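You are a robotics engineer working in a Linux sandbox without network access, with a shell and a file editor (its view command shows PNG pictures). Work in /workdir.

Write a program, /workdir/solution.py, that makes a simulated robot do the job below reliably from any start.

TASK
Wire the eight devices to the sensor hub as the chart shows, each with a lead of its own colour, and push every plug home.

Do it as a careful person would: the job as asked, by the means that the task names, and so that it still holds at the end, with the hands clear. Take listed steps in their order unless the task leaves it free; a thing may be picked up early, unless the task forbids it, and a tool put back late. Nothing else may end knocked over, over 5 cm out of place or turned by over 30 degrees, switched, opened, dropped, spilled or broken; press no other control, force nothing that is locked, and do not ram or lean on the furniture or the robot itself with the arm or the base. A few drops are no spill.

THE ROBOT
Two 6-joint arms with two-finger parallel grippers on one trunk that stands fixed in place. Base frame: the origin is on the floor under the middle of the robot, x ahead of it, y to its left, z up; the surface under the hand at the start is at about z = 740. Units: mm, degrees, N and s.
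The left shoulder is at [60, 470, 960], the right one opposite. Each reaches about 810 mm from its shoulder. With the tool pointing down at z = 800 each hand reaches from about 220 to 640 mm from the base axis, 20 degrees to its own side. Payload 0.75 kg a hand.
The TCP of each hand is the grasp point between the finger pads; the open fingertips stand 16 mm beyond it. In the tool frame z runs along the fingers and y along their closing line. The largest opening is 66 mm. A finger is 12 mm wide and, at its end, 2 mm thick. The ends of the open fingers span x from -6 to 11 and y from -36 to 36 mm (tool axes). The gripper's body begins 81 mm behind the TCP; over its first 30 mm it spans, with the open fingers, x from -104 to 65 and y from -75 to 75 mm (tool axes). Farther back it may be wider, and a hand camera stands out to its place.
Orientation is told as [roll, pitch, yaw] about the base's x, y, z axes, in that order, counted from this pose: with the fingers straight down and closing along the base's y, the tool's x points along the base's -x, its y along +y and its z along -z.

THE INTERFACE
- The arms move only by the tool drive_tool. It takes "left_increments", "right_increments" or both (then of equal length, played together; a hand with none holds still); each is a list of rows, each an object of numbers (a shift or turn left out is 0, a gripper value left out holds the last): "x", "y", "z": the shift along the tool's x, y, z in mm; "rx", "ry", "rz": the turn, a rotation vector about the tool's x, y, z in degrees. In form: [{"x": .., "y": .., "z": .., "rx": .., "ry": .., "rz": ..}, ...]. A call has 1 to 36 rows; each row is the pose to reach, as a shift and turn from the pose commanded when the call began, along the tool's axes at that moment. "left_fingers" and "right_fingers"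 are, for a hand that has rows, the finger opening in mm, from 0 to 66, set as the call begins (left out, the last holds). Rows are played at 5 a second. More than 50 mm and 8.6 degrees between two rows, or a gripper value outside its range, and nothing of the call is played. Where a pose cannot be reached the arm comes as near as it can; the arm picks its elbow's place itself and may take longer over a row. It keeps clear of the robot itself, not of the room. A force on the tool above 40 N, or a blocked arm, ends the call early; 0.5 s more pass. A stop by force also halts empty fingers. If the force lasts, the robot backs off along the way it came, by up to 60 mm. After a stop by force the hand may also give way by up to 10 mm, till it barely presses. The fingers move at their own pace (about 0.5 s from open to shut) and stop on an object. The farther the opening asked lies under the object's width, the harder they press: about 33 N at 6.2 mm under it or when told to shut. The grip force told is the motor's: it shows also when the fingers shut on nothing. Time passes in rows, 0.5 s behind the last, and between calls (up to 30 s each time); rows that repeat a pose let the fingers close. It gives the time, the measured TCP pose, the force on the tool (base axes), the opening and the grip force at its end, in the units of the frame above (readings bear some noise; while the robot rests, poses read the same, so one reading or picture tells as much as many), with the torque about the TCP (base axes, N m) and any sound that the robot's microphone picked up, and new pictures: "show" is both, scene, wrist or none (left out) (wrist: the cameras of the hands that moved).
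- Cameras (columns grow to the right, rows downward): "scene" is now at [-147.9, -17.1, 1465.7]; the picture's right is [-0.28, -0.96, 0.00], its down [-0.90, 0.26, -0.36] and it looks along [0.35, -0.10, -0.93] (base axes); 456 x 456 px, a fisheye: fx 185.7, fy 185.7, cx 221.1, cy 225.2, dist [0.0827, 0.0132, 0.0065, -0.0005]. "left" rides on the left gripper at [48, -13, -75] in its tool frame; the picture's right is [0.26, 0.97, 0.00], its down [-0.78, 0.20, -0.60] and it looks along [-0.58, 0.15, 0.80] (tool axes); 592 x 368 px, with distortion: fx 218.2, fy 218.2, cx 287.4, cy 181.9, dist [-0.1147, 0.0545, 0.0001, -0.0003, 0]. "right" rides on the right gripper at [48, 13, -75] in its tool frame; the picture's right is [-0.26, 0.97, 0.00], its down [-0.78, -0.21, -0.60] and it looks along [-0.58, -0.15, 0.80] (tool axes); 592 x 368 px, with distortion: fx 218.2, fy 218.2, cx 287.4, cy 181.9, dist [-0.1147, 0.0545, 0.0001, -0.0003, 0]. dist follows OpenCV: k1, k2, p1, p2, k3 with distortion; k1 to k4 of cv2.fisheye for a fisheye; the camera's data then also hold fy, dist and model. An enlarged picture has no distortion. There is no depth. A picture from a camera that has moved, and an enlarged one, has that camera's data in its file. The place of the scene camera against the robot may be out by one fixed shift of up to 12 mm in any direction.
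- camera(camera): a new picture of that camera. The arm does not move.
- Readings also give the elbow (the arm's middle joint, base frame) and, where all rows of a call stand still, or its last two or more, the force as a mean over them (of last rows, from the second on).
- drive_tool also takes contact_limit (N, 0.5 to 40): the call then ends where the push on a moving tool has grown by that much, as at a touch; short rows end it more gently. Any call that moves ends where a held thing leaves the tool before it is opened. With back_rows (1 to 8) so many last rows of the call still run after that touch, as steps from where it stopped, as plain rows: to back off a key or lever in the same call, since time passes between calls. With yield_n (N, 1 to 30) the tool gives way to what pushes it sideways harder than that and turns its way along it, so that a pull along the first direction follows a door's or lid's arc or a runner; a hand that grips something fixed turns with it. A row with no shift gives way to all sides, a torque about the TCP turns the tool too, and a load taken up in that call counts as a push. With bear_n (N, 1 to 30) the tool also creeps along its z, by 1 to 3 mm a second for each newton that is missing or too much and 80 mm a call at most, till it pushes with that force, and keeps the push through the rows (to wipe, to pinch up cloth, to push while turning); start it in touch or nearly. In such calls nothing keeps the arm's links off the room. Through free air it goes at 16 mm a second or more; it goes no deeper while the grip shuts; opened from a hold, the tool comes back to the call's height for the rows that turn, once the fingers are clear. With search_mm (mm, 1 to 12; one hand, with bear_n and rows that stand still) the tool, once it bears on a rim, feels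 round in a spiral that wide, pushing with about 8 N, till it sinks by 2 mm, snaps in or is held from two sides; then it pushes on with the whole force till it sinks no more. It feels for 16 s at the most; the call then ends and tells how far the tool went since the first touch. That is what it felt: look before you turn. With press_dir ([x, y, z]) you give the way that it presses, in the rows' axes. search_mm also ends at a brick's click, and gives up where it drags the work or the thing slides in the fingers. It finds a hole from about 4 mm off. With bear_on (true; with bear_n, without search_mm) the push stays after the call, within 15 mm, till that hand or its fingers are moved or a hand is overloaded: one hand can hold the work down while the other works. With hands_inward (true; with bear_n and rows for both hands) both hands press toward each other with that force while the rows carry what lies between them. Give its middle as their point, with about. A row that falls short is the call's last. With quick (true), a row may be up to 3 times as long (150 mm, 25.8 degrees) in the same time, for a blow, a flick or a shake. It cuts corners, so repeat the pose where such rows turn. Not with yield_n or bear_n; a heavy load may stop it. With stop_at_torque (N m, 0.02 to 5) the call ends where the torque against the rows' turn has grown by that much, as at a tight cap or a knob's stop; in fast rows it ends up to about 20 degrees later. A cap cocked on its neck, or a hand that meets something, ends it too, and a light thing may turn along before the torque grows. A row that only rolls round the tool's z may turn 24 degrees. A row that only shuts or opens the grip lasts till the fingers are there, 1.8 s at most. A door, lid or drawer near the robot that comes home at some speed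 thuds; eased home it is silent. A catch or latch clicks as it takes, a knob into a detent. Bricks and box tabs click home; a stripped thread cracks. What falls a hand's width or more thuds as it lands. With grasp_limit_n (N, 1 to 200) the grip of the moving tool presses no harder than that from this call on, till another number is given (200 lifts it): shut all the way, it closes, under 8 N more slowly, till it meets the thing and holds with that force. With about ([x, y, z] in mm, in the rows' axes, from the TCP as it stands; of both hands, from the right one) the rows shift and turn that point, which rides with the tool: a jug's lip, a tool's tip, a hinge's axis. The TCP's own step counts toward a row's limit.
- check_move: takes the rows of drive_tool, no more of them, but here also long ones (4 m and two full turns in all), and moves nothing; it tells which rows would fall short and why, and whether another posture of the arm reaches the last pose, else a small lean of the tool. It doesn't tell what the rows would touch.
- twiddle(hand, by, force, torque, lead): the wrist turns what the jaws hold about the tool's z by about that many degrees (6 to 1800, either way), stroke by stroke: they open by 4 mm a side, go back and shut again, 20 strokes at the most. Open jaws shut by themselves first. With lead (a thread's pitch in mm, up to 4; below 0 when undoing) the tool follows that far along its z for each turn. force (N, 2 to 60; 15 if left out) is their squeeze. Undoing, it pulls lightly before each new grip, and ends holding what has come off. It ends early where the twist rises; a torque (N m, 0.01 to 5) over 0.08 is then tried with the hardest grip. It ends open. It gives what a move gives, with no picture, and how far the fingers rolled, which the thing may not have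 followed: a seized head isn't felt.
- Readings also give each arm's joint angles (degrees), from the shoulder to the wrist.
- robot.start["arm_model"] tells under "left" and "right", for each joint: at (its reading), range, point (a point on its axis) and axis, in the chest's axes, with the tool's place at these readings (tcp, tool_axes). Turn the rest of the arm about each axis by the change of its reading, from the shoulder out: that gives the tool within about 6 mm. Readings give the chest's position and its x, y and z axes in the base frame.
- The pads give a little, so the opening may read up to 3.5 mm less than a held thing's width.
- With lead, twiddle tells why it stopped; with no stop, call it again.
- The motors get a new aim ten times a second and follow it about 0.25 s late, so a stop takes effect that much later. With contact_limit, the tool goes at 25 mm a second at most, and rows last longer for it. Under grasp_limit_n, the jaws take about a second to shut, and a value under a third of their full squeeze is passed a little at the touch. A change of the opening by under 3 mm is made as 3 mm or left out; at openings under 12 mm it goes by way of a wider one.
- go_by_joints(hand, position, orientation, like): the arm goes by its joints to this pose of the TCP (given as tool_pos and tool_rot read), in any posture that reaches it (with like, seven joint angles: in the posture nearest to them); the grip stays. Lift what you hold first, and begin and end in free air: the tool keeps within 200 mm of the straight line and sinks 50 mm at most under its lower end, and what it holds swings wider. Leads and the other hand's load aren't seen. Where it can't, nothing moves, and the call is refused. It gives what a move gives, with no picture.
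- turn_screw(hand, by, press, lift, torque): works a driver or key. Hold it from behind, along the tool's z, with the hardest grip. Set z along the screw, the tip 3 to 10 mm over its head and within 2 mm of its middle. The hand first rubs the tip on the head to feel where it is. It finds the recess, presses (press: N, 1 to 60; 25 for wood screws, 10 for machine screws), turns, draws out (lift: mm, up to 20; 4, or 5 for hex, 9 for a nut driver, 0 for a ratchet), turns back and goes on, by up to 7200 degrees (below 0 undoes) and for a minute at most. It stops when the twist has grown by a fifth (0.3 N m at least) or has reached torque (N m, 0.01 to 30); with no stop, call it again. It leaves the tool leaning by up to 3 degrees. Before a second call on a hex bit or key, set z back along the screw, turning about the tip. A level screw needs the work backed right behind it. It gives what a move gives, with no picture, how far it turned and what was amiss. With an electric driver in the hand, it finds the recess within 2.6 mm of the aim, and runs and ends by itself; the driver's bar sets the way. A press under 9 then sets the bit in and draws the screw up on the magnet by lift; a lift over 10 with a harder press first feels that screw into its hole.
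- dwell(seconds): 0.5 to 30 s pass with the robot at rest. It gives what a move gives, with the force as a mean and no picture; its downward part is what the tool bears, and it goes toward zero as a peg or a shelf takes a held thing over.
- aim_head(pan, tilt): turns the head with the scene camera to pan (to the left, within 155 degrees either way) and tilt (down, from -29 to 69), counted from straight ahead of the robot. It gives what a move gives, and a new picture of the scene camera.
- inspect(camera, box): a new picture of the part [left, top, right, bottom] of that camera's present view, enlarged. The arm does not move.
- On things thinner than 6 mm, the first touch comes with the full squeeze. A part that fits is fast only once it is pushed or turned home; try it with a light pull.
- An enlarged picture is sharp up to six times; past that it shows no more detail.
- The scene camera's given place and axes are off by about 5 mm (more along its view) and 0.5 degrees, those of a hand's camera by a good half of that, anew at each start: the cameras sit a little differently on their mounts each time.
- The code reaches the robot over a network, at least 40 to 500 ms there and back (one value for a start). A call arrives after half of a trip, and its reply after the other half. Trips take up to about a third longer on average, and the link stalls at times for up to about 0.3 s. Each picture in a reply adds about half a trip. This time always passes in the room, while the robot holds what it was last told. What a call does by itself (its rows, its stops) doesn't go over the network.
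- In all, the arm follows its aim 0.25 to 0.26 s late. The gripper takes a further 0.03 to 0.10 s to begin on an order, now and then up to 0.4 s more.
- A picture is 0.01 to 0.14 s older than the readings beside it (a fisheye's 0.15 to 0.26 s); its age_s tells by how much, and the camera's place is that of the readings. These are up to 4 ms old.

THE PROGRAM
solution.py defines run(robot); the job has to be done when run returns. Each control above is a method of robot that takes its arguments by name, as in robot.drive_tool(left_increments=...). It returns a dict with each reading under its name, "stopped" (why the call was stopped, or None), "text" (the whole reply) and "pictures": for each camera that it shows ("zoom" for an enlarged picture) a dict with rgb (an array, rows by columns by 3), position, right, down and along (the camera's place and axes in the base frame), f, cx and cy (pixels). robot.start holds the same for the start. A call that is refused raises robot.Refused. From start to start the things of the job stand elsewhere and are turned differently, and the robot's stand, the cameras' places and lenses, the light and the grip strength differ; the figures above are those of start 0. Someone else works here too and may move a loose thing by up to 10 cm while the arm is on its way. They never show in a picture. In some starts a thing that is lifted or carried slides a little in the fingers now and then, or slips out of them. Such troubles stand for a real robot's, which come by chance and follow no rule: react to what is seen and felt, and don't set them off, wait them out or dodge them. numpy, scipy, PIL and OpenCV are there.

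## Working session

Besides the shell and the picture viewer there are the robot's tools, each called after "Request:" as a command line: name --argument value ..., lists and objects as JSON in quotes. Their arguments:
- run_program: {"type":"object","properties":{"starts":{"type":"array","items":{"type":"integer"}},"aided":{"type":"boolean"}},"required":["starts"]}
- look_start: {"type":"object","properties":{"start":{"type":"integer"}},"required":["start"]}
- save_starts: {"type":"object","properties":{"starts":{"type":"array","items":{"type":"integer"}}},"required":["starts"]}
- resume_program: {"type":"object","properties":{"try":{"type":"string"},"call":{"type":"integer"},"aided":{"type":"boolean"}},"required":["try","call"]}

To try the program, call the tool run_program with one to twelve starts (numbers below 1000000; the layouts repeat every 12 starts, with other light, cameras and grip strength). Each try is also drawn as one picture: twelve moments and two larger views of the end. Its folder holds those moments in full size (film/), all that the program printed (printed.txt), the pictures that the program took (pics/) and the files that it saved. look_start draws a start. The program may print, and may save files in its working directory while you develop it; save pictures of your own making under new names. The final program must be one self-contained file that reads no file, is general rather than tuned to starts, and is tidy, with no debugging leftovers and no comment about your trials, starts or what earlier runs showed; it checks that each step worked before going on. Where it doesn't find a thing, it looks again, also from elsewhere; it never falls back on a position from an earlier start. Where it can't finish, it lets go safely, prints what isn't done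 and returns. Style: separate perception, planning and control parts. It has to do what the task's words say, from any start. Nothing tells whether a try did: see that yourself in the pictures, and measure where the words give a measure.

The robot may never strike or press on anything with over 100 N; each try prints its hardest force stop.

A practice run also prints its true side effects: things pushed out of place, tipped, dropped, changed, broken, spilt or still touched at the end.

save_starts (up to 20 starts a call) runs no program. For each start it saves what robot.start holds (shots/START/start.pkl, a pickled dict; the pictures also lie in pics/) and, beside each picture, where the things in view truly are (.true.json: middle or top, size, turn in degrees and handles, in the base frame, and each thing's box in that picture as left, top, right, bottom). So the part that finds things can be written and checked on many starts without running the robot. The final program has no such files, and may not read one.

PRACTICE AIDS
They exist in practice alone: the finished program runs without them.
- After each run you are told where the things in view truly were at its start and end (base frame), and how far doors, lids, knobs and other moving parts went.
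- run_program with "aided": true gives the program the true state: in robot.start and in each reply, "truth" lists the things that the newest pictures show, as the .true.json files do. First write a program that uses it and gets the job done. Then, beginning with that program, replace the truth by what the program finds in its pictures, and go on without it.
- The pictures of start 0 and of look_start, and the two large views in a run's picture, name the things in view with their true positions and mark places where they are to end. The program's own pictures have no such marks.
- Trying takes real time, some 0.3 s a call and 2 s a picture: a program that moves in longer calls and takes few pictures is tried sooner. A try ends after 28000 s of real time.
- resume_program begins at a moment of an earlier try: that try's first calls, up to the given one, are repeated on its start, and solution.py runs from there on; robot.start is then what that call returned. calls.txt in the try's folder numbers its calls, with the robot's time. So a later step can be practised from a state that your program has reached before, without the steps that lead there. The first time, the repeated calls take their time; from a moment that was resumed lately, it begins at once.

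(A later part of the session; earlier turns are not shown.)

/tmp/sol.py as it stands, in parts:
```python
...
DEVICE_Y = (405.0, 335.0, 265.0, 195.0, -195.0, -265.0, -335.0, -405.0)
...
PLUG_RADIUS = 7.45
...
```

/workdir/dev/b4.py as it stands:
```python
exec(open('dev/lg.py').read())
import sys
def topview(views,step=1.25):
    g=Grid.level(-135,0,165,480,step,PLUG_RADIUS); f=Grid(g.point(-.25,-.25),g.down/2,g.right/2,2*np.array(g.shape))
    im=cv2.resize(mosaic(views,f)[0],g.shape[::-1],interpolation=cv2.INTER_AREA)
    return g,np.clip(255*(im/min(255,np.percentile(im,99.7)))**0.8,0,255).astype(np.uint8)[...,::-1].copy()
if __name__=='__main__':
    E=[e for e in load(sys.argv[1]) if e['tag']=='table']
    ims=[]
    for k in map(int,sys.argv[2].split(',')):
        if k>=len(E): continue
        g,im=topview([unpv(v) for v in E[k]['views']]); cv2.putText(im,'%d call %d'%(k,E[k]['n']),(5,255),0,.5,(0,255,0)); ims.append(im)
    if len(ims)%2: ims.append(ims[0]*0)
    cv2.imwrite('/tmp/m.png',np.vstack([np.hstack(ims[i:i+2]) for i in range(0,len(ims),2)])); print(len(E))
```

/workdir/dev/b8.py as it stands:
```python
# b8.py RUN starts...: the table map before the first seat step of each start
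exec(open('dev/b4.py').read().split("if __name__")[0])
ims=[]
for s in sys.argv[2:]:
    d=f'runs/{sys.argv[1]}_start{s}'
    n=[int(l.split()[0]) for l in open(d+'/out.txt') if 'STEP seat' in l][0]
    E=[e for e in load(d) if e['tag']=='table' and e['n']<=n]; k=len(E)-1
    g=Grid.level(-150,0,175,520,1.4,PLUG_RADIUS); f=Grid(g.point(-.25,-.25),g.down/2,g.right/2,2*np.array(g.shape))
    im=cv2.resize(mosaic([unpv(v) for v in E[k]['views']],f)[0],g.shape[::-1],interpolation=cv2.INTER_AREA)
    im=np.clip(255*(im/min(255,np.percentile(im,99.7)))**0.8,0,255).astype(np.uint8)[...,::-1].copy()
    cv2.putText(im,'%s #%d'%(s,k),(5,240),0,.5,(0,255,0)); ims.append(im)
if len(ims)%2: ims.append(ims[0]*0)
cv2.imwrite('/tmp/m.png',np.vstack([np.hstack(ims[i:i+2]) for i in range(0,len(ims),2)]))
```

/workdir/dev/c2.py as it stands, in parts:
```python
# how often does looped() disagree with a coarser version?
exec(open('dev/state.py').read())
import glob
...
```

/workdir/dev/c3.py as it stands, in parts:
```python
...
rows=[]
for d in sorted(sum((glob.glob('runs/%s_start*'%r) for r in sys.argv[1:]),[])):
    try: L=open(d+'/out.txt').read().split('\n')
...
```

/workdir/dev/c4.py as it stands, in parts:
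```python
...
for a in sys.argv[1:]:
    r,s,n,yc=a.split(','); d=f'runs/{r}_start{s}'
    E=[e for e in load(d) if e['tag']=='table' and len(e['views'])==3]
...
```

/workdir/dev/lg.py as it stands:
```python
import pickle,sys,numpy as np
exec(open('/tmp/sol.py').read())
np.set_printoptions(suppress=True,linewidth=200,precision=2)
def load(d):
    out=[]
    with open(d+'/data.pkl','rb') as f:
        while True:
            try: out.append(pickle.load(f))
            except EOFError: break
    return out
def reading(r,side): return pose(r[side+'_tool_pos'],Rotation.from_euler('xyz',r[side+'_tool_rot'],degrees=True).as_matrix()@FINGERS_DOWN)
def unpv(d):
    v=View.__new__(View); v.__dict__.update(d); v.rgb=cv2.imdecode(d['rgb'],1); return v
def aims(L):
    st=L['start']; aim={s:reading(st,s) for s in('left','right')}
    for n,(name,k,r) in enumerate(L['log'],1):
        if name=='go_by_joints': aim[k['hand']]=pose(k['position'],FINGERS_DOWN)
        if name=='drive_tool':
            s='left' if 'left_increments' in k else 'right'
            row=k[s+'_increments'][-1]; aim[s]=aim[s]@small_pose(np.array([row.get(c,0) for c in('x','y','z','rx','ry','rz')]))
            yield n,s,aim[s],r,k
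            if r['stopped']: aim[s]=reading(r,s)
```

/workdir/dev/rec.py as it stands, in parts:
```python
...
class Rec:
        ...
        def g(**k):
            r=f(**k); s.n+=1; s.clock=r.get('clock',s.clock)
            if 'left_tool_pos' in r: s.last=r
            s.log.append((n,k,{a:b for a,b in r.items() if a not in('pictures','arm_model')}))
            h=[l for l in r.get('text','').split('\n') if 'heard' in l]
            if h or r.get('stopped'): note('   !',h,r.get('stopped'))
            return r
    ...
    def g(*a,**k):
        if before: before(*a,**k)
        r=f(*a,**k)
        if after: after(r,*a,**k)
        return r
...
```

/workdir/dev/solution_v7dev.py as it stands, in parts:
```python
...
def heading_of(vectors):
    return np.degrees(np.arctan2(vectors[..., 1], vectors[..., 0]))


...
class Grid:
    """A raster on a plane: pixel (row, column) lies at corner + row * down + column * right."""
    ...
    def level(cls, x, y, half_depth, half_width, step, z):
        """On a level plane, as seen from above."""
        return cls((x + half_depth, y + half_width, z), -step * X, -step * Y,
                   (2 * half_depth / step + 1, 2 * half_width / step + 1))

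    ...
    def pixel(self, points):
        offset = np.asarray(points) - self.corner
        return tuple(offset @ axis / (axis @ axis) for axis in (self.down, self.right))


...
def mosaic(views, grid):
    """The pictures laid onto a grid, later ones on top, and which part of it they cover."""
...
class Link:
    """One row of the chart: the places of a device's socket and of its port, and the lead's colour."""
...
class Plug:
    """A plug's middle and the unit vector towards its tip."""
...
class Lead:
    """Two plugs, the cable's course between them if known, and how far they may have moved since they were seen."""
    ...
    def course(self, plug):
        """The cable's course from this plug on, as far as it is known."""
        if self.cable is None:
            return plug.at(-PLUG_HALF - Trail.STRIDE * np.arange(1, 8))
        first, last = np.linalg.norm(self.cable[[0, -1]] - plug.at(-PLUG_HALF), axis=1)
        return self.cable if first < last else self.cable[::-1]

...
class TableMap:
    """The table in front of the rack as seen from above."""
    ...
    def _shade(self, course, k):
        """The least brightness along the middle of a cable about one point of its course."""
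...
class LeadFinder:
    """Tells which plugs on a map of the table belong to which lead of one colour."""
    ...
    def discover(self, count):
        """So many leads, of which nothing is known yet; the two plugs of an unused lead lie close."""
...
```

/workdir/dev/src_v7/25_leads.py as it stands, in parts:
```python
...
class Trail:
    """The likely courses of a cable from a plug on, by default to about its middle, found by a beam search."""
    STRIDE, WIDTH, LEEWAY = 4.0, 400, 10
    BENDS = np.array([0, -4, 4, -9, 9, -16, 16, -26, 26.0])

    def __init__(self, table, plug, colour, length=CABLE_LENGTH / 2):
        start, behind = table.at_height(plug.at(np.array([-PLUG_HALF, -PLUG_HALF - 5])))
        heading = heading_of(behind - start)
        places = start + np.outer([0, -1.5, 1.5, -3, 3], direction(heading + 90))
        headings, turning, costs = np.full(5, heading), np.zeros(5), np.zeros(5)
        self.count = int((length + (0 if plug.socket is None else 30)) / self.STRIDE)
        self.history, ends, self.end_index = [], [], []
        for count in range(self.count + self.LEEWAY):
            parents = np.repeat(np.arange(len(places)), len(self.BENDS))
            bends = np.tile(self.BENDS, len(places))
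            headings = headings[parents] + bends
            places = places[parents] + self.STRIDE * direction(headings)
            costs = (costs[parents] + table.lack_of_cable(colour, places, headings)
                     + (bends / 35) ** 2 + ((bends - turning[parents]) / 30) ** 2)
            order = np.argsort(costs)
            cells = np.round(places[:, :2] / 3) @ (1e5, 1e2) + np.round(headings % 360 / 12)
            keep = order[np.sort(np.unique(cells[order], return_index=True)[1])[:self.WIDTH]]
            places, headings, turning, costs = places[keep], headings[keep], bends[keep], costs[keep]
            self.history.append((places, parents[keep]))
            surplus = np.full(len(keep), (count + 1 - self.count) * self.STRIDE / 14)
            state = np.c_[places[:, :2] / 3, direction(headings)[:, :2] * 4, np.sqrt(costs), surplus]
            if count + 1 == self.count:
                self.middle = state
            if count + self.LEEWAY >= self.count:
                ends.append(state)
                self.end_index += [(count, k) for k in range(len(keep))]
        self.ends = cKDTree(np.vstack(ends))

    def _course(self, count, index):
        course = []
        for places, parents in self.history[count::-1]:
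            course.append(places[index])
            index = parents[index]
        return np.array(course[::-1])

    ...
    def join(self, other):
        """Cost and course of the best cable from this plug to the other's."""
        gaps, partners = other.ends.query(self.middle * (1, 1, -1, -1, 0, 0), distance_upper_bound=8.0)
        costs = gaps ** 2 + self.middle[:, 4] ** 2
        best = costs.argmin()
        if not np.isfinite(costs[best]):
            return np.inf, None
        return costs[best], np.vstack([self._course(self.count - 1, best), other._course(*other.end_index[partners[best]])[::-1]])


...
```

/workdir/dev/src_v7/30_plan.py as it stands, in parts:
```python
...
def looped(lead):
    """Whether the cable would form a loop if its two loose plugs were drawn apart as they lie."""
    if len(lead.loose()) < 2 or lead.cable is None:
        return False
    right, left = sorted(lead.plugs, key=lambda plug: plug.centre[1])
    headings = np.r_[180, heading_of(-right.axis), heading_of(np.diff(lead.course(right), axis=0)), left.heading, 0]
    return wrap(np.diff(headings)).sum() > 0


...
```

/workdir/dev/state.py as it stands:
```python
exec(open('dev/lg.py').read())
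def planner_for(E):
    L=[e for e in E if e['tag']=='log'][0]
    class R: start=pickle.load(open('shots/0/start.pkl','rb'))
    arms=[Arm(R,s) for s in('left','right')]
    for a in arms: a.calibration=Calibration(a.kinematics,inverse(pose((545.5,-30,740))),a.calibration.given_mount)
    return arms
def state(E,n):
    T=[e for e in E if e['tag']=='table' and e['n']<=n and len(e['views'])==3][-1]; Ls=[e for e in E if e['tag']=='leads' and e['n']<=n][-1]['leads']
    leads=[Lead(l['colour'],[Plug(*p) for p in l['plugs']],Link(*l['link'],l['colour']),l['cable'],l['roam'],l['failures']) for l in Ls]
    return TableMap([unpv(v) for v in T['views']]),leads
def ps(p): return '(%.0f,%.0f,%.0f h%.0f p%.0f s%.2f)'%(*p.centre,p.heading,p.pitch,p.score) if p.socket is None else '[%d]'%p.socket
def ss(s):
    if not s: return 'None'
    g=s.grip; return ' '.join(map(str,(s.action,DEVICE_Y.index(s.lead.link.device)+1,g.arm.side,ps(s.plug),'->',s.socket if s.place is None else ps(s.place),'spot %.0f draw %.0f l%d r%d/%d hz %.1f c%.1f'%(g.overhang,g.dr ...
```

View /tmp/m.png

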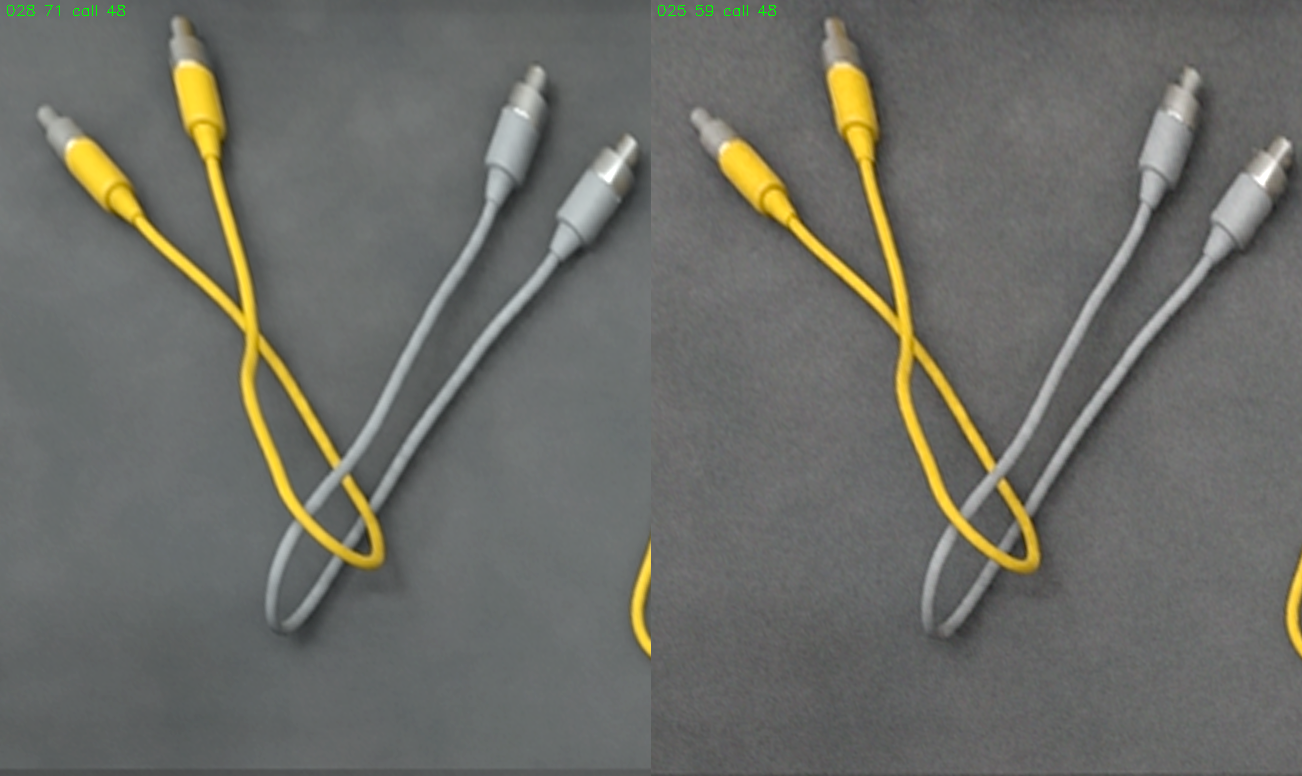

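```bash
cd /workdir; for s in 66 67 68 69 70 71 72 73 74 75 76 77; do echo -n "$s: "; grep STEP runs/028_start$s/out.txt | awk '{print $4}' | sort | uniq -c | tr '\n' ' ' | tr -s ' '; echo " troubles $(grep -c TROUBLE runs/028_start$s/out.txt)"; done; for s in 54 55 56 57 58 59 60 61 62 63 64 65; do echo -n "$s: "; grep STEP runs/025_start$s/out.txt | awk '{print $4}' | sort | uniq -c | tr '\n' ' ' | tr -s ' '; echo " troubles $(grep -c TROUBLE runs/025_start$s/out.txt)"; done; python dev/b8.py 028 66 67 68 69 72 73 74 75 76 77
```

```text
66:  7 drag 15 lay 1 push 16 seat 7 unhook  troubles 1
67:  7 drag 14 lay 17 seat 5 unhook  troubles 1
68:  8 drag 12 lay 3 push 17 seat 2 unhook  troubles 1
69:  12 drag 18 lay 2 push 20 seat 5 unhook  troubles 6
70:  5 drag 7 haul 20 lay 4 push 18 seat  troubles 15
71:  20 drag 41 lay 2 push 14 seat 23 unhook  troubles 16
72:  12 drag 18 lay 1 push 17 seat 12 unhook  troubles 3
73:  8 drag 7 lay 1 push 16 seat 9 unhook  troubles 0
74:  15 drag 23 lay 16 seat 6 unhook  troubles 0
75:  6 drag 6 lay 1 push 16 seat 6 unhook  troubles 0
76:  14 drag 23 lay 18 seat  troubles 4
77:  13 drag 20 lay 17 seat 15 unhook  troubles 3
54:  16 drag 21 lay 1 push 18 seat  troubles 7
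55:  11 drag 22 lay 3 push 19 seat  troubles 6
56:  11 drag 14 lay 1 push 16 seat  troubles 0
57:  16 drag 30 lay 1 push 18 seat  troubles 3
58:  4 drag 12 lay 1 push 15 seat  troubles 1
59:  12 drag 17 lay 21 seat  troubles 10
60:  13 drag 13 lay 16 seat  troubles 0
61:  11 drag 14 lay 2 push 17 seat  troubles 3
62:  15 drag 15 lay 16 seat  troubles 0
63:  9 drag 11 lay 1 push 20 seat  troubles 5
64:  14 drag 19 lay 16 seat  troubles 6
65:  11 drag 19 lay 16 seat  troubles 0
```

View /tmp/m.png

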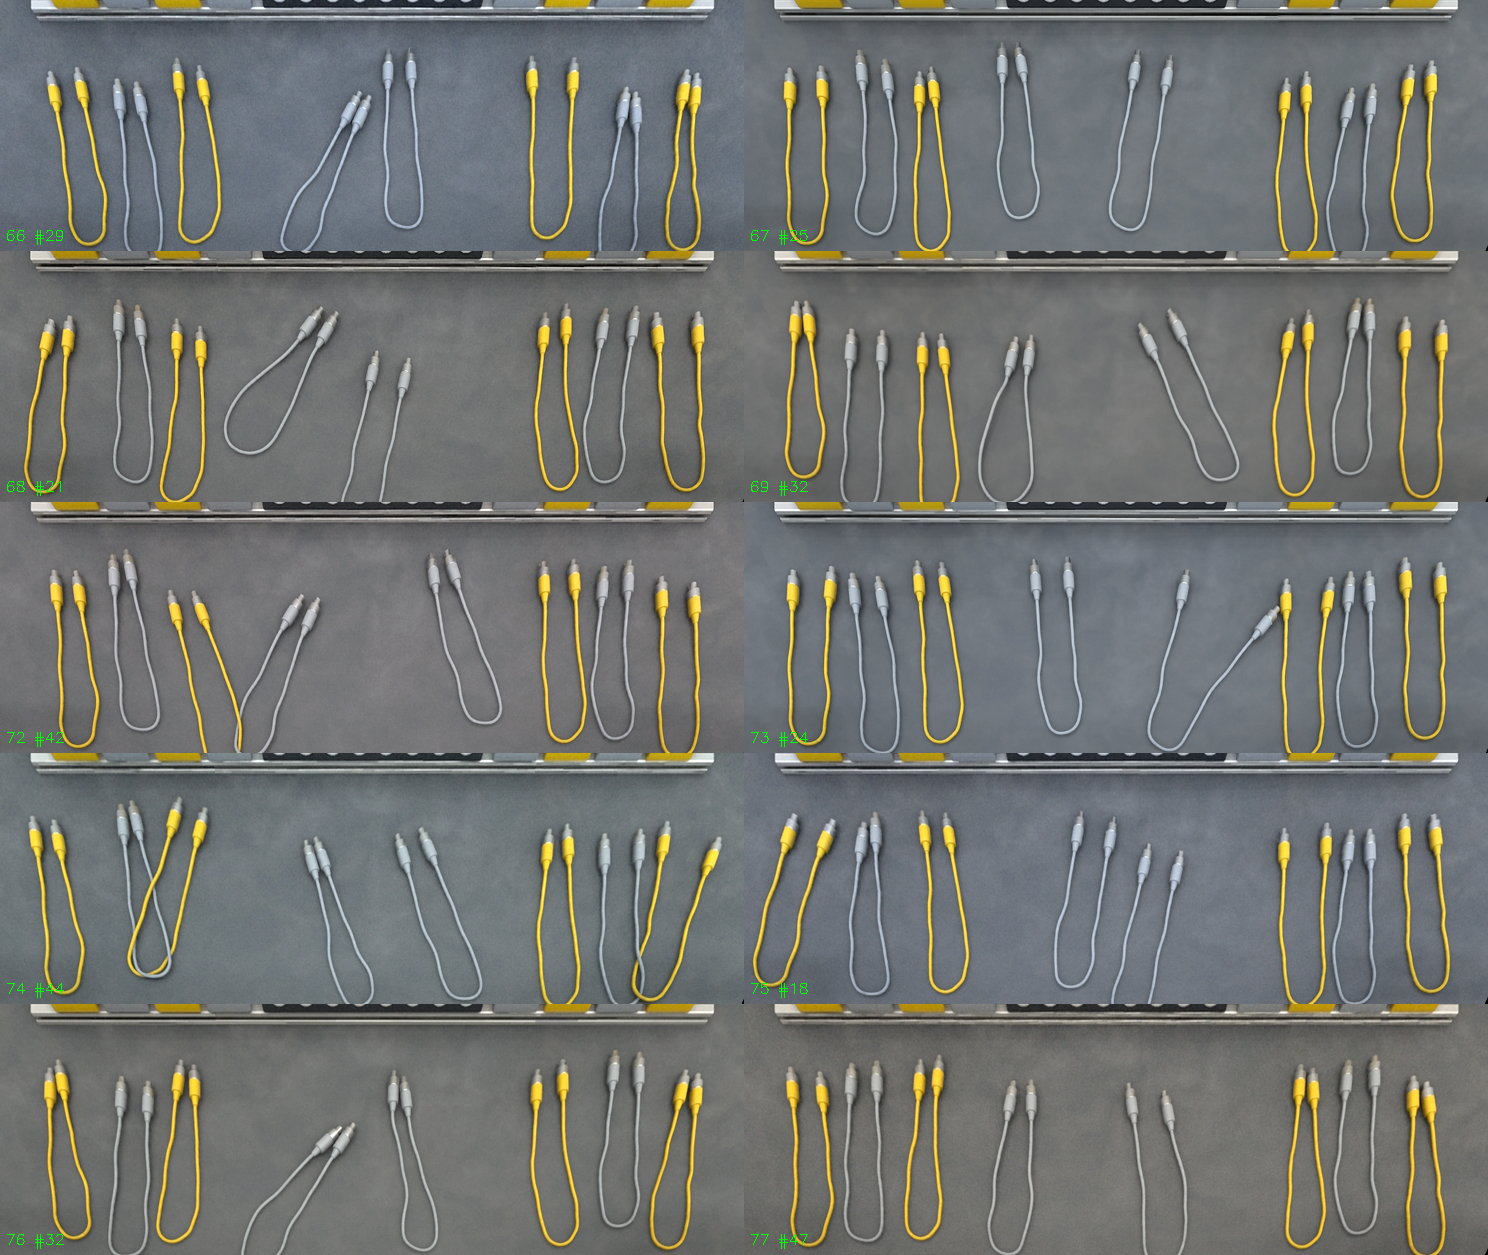

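```bash
cd /workdir; python - <<'E'
import re
s=open('src/30_plan.py').read()
old="""    headings = np.r_[180, heading_of(-right.axis), heading_of(np.diff(lead.course(right), axis=0)), left.heading, 0]
"""
new="""    course = lead.course(right)
    headings = np.r_[180, heading_of(-right.axis), heading_of(course[4:] - course[:-4]), left.heading, 0]
"""
assert old in s; open('src/30_plan.py','w').write(s.replace(old,new))
E
bash dev/mk.sh dev/rec.py >/dev/null
cat > dev/x1.py <<'E'
# collects self-crossings: patches and both strands
exec(open('dev/state.py').read())
import glob
out=[]
for d in sorted(sum((glob.glob('runs/%s_start*'%r) for r in sys.argv[1:]),[])):
    try: E=load(d)
    except Exception: continue
    seen=set()
    for e in E:
        if e['tag']!='leads': continue
        for l in e['leads']:
            lead=Lead(l['colour'],[Plug(*p) for p in l['plugs']],Link(*l['link'],l['colour']),l['cable'])
            if not looped(lead): continue
            lead.plugs.sort(key=lambda p:-p.centre[1]); c=lead.course(lead.plugs[0])
            near=np.triu(5-np.linalg.norm(c[:,None]-c,axis=2),15)
            if near.max()<=0: continue
            ks=np.unravel_index(near.argmax(),near.shape); key=(lead.link.device,*(c[ks[0],:2]//25))
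            if key in seen: continue
            seen.add(key)
            T=[t for t in E if t['tag']=='table' and t['n']<=e['n'] and len(t['views'])==3][-1]
            out.append(dict(d=d,n=e['n'],dev=DEVICE_Y.index(lead.link.device)+1,colour=lead.colour,course=c,ks=ks,views=T['views']))
pickle.dump(out,open('dev/cross.pkl','wb')); print(len(out))
E
python dev/x1.py 024 025 026 027 028 && cat > dev/x2.py <<'E'
exec(open('dev/lg.py').read())
C=pickle.load(open('dev/cross.pkl','rb')); ims=[]
for i,c in enumerate(C):
    T=TableMap.__new__(TableMap); T.views=[unpv(v) for v in c['views']]
    p=c['course'][c['ks'][0]]; g=Grid.level(p[0],p[1],22,22,0.24,PLUG_RADIUS)
    im=mosaic(T.views,g)[0]; im=np.clip(255*(im/min(255,np.percentile(im,99.7)))**1.2,0,255).astype(np.uint8)[...,::-1].copy()
    s=[T._shade(c['course'],k) for k in c['ks']]; k=c['ks'][int(np.argmax(s))]
    for j in (-4,4): cv2.circle(im,tuple(int(v) for v in g.pixel(c['course'][k+j])[::-1]),3,(0,0,255),-1)
    cv2.putText(im,'%d %s L%d %.2f'%(i,c['d'][-2:],c['dev'],s[0]-s[1]),(2,12),0,.45,(0,255,0)); ims.append(im)
while len(ims)%8: ims.append(ims[0]*0)
cv2.imwrite('/tmp/m.png',np.vstack([np.hstack(ims[i:i+8]) for i in range(0,len(ims),8)]))
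E
python dev/x2.py
```

```text
117Traceback (most recent call last):
  File "/workdir/dev/x2.py", line 8, in <module>
    for j in (-4,4): cv2.circle(im,tuple(int(v) for v in g.pixel(c['course'][k+j])[::-1]),3,(0,0,255),-1)
                                                                 ~~~~~~~~~~~^^^^^
IndexError: index 102 is out of bounds for axis 0 with size 102
```

View /tmp/m.png

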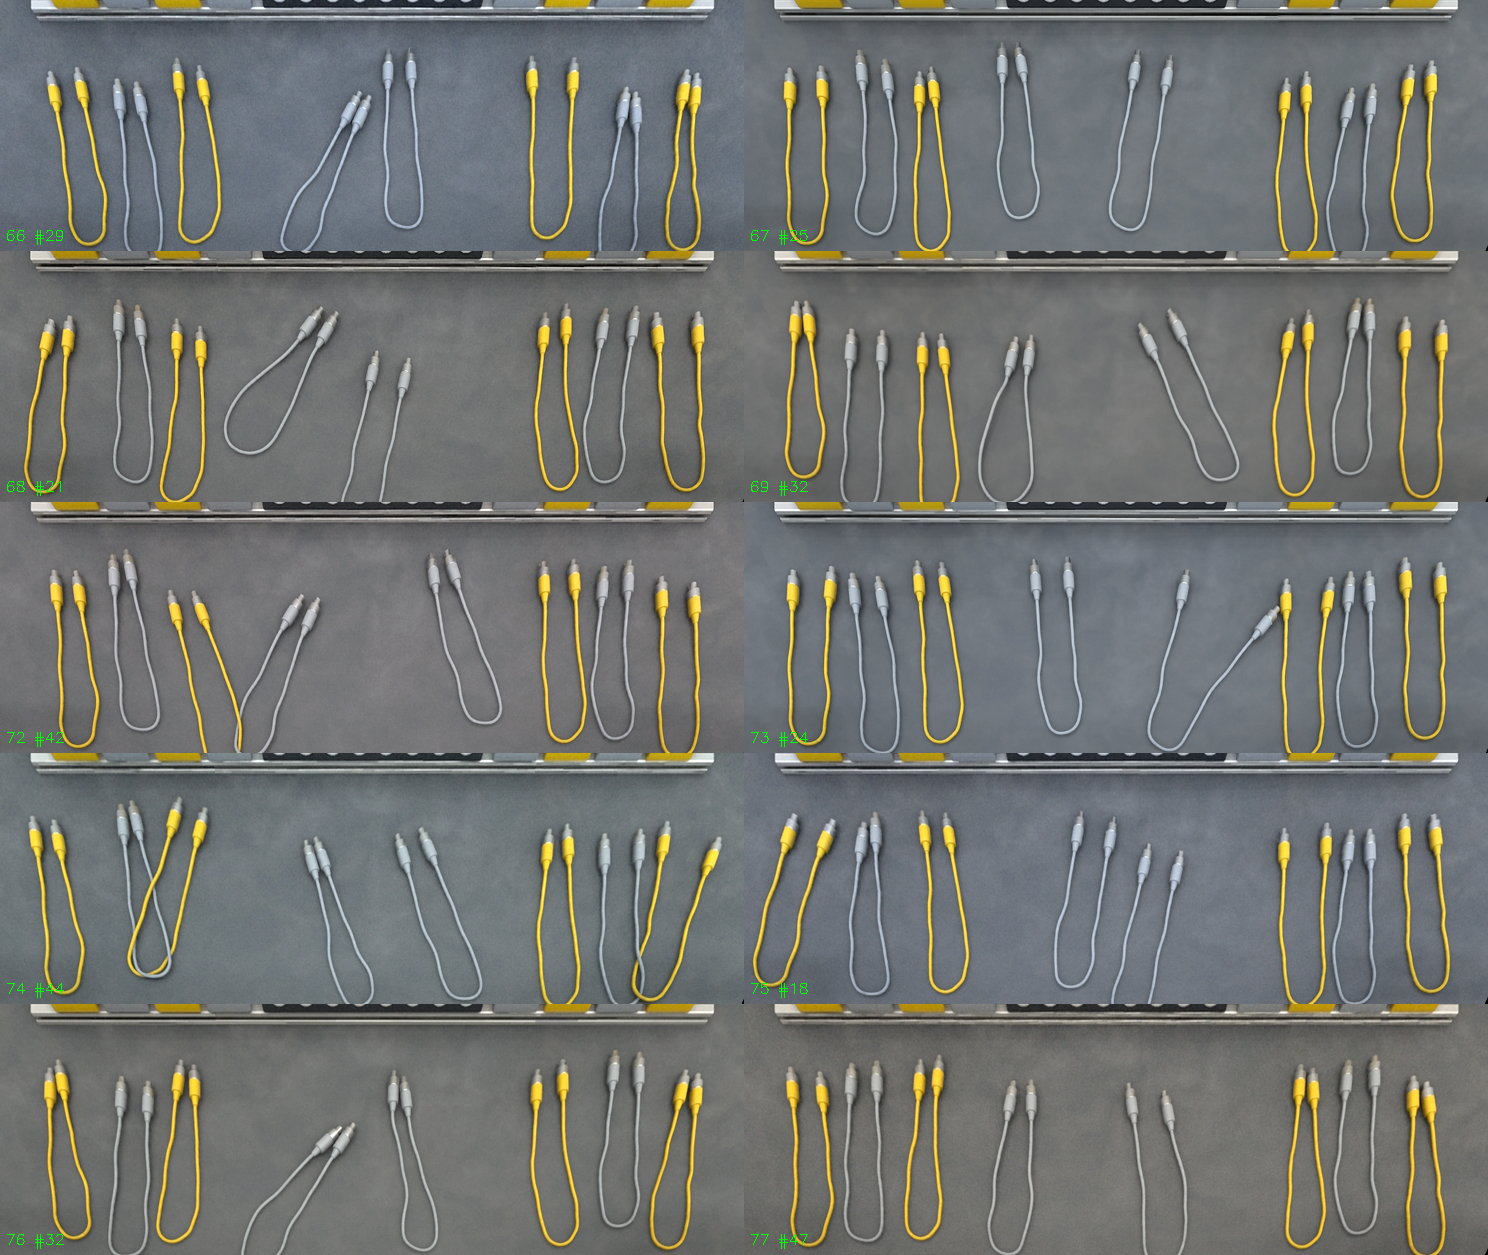

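```bash
cd /workdir; sed -i "s/c\['course'\]\[k+j\]/c['course'][np.clip(k+j,0,len(c['course'])-1)]/; s/C=pickle.load(open('dev\/cross.pkl','rb')); ims=\[\]/C=pickle.load(open('dev\/cross.pkl','rb')); ims=[]; a,b=map(int,sys.argv[1:3])/; s/for i,c in enumerate(C):/for i,c in list(enumerate(C))[a:b]:/" dev/x2.py; python dev/x2.py 0 64 && cp /tmp/m.png /tmp/m1.png && python dev/x2.py 64 120 && cp /tmp/m.png /tmp/m2.png
```

```text
(no output)
```

View /tmp/m1.png

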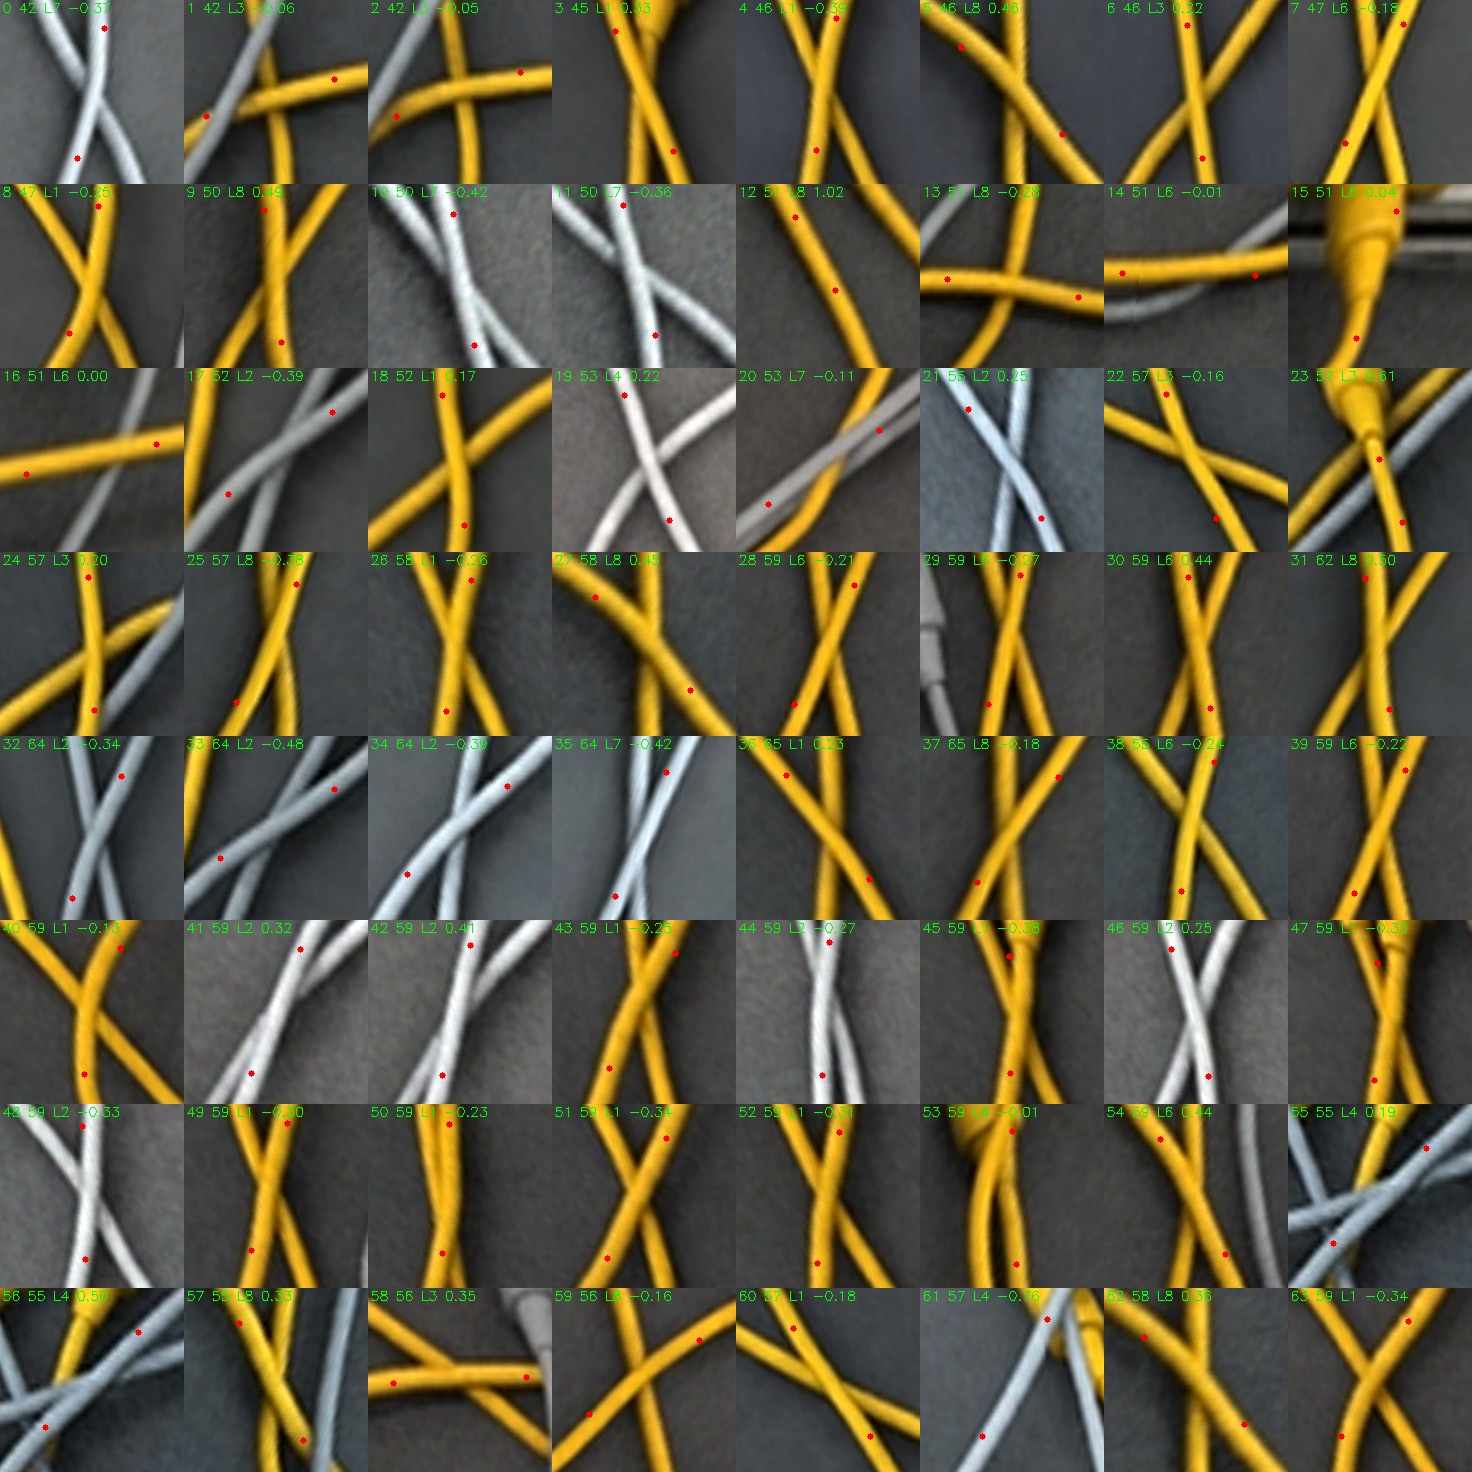

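View /tmp/m2.png

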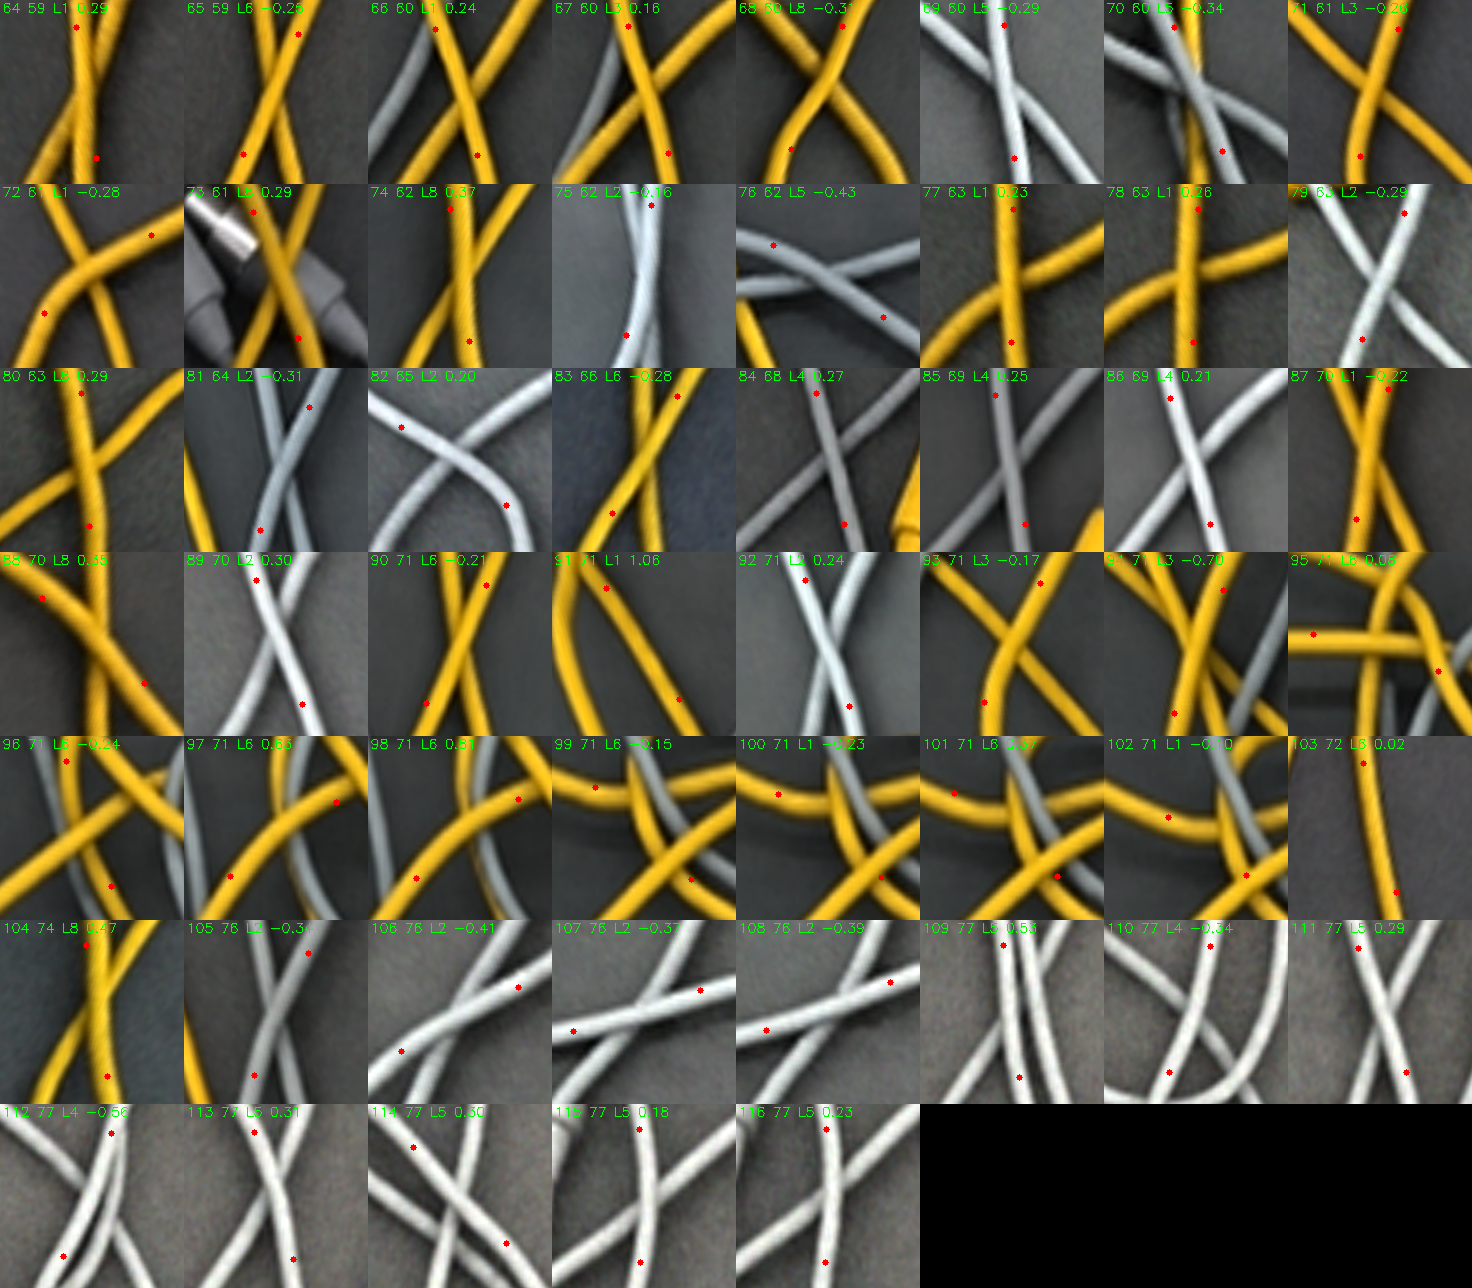

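```bash
cd /workdir; cat > dev/c5.py <<'E'
# c5.py RUN,START,N,YC ... : traced courses, found afresh (N<=48) or as logged
exec(open('dev/state.py').read())
ims=[]
for a in sys.argv[1:]:
    r,s,n,yc=a.split(','); E=load(f'runs/{r}_start{s}')
    T,L=state(E,int(n))
    if int(n)<=48: L=[l for c in T.plugs for l in LeadFinder(T,c).discover(4)]
    g=Grid.level(-175,float(yc),155,125,0.68,PLUG_RADIUS)
    im=mosaic(T.views,g)[0]
    im=np.clip(200*(im/min(255,np.percentile(im,99.7)))**0.8,0,255).astype(np.uint8)[...,::-1].copy()
    for l in L:
        if l.cable is not None:
            for k,p in enumerate(l.cable): cv2.circle(im,tuple(int(v) for v in g.pixel(p)[::-1]),1,(int(255*k/len(l.cable)),0,255-int(255*k/len(l.cable))),-1)
    cv2.putText(im,'%s %s looped %s'%(r,s,[int(looped(l)) for l in L if abs(l.plugs[0].centre[1]-float(yc))<130]),(5,15),0,.5,(0,255,0)); ims.append(im)
while len(ims)%4: ims.append(ims[0]*0)
cv2.imwrite('/tmp/m.png',np.vstack([np.hstack(ims[i:i+4]) for i in range(0,len(ims),4)]))
E
python dev/c5.py 028,71,48,360 025,59,48,360 026,59,48,360 027,59,48,360 024,47,48,360 023,47,48,360 022,47,48,360 021,47,48,360
```

```text
(no output)
```

View /tmp/m.png

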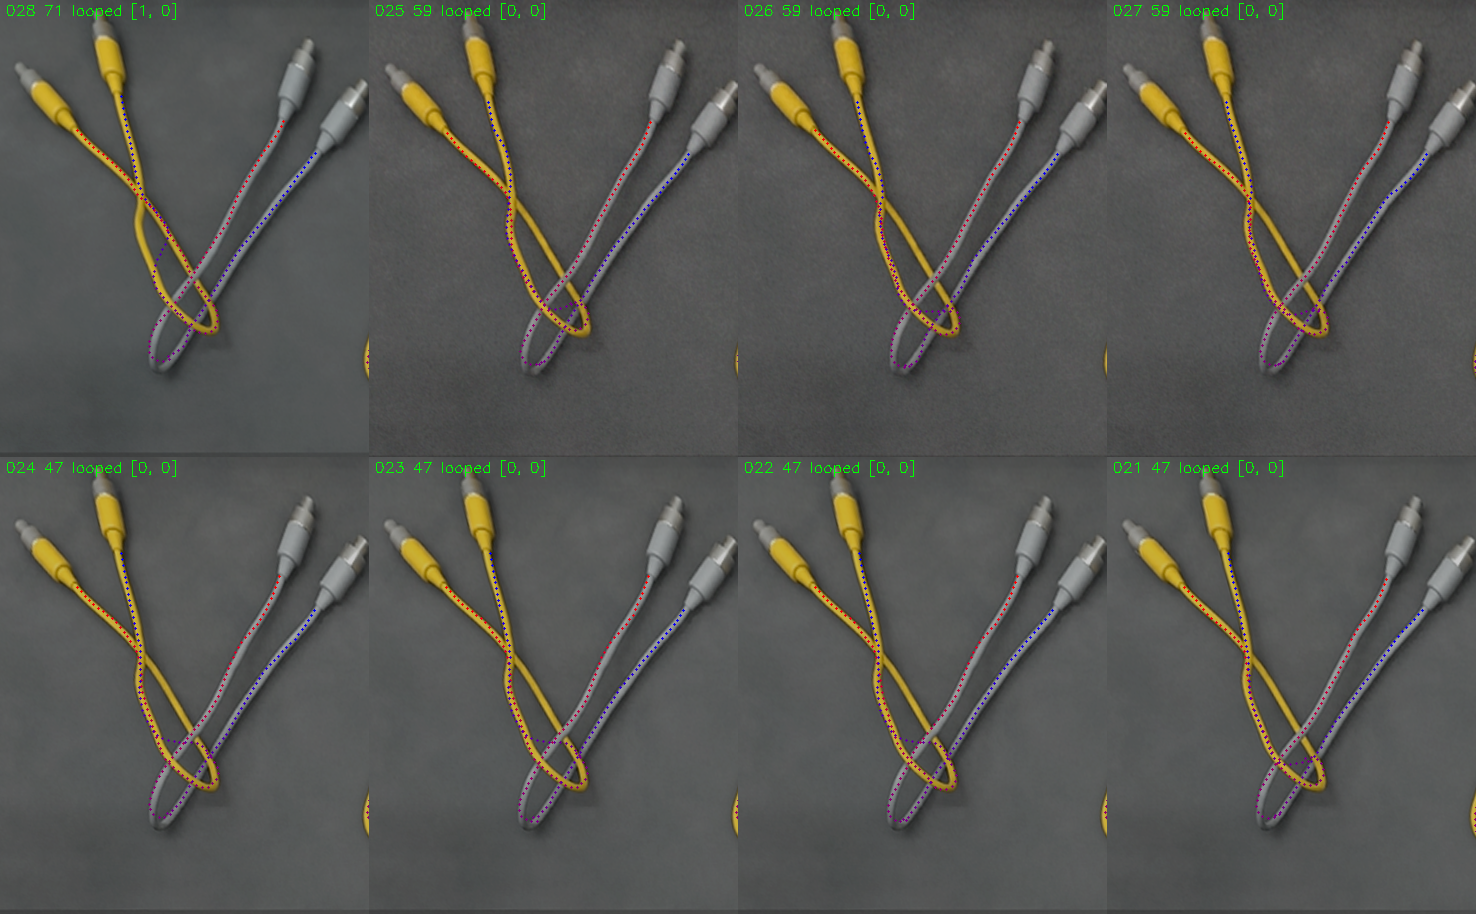

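```bash
cd /workdir; cp -r src dev/src_v7b; python - <<'E'
s=open('src/25_leads.py').read()
def rep(a,b):
    global s
    assert s.count(a)==1,a; s=s.replace(a,b)
rep('''    """The likely courses of a cable from a plug on, by default to about its middle, found by a beam search."""
    STRIDE, WIDTH, LEEWAY = 4.0, 400, 10
''','''    """The likely courses of a cable from a plug on, by default to about its middle, found by a beam search.

    A course may be some strides longer than the cable, and shorter by more, since parts of it may stand up.
    """
    STRIDE, WIDTH, LONGER, SHORTER = 4.0, 400, 10, 20
''')
rep("for count in range(self.count + self.LEEWAY):","for count in range(self.count + self.LONGER):")
rep("surplus = np.full(len(keep), (count + 1 - self.count) * self.STRIDE / 14)","surplus = np.full(len(keep), math.log1p(abs(count + 1 - self.count) / 2.5) ** 1.4)")
rep("if count + self.LEEWAY >= self.count:","if count + self.SHORTER >= self.count:")
rep('''        """Cost and course of the best cable from this plug to the other's."""
        gaps, partners = other.ends.query(self.middle * (1, 1, -1, -1, 0, 0), distance_upper_bound=8.0)
        costs = gaps ** 2 + self.middle[:, 4] ** 2
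        best = costs.argmin()
        if not np.isfinite(costs[best]):
            return np.inf, None
        return costs[best], np.vstack([self._course(self.count - 1, best), other._course(*other.end_index[partners[best]])[::-1]])
''','''        """Cost and course of the best cable from this plug to the other's. No strand should serve twice."""
        gaps, partners = other.ends.query(self.middle * (1, 1, -1, -1, 0, 0), distance_upper_bound=8.0)
        costs, best = gaps ** 2 + self.middle[:, 4] ** 2, (np.inf, None)
        for k in np.argsort(costs)[:60]:
            if costs[k] >= best[0]:
                break
            halves = self._course(self.count - 1, k), other._course(*other.end_index[partners[k]])[::-1]
            doubled = (cKDTree(halves[0]).query(halves[1])[0] < 2.8).sum()
            best = min(best, (costs[k] + 0.6 * max(doubled - 5, 0), np.vstack(halves)), key=lambda entry: entry[0])
        return best
''')
open('src/25_leads.py','w').write(s)
import math
print([(k,round((k*4/14)**2,1),round(math.log1p(k/2.5)**2.8,1)) for k in (1,2,3,5,8,10,15,20)])
E
bash dev/mk.sh dev/rec.py >/dev/null; python dev/c5.py 028,71,48,360 025,59,48,360 026,59,48,360 027,59,48,360 024,47,48,360 023,47,48,360 022,47,48,360 021,47,48,360
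```

```text
[(1, 0.1, 0.0), (2, 0.3, 0.2), (3, 0.7, 0.5), (5, 2.0, 1.3), (8, 5.2, 2.7), (10, 8.2, 3.8), (15, 18.4, 6.4), (20, 32.7, 9.1)]
```

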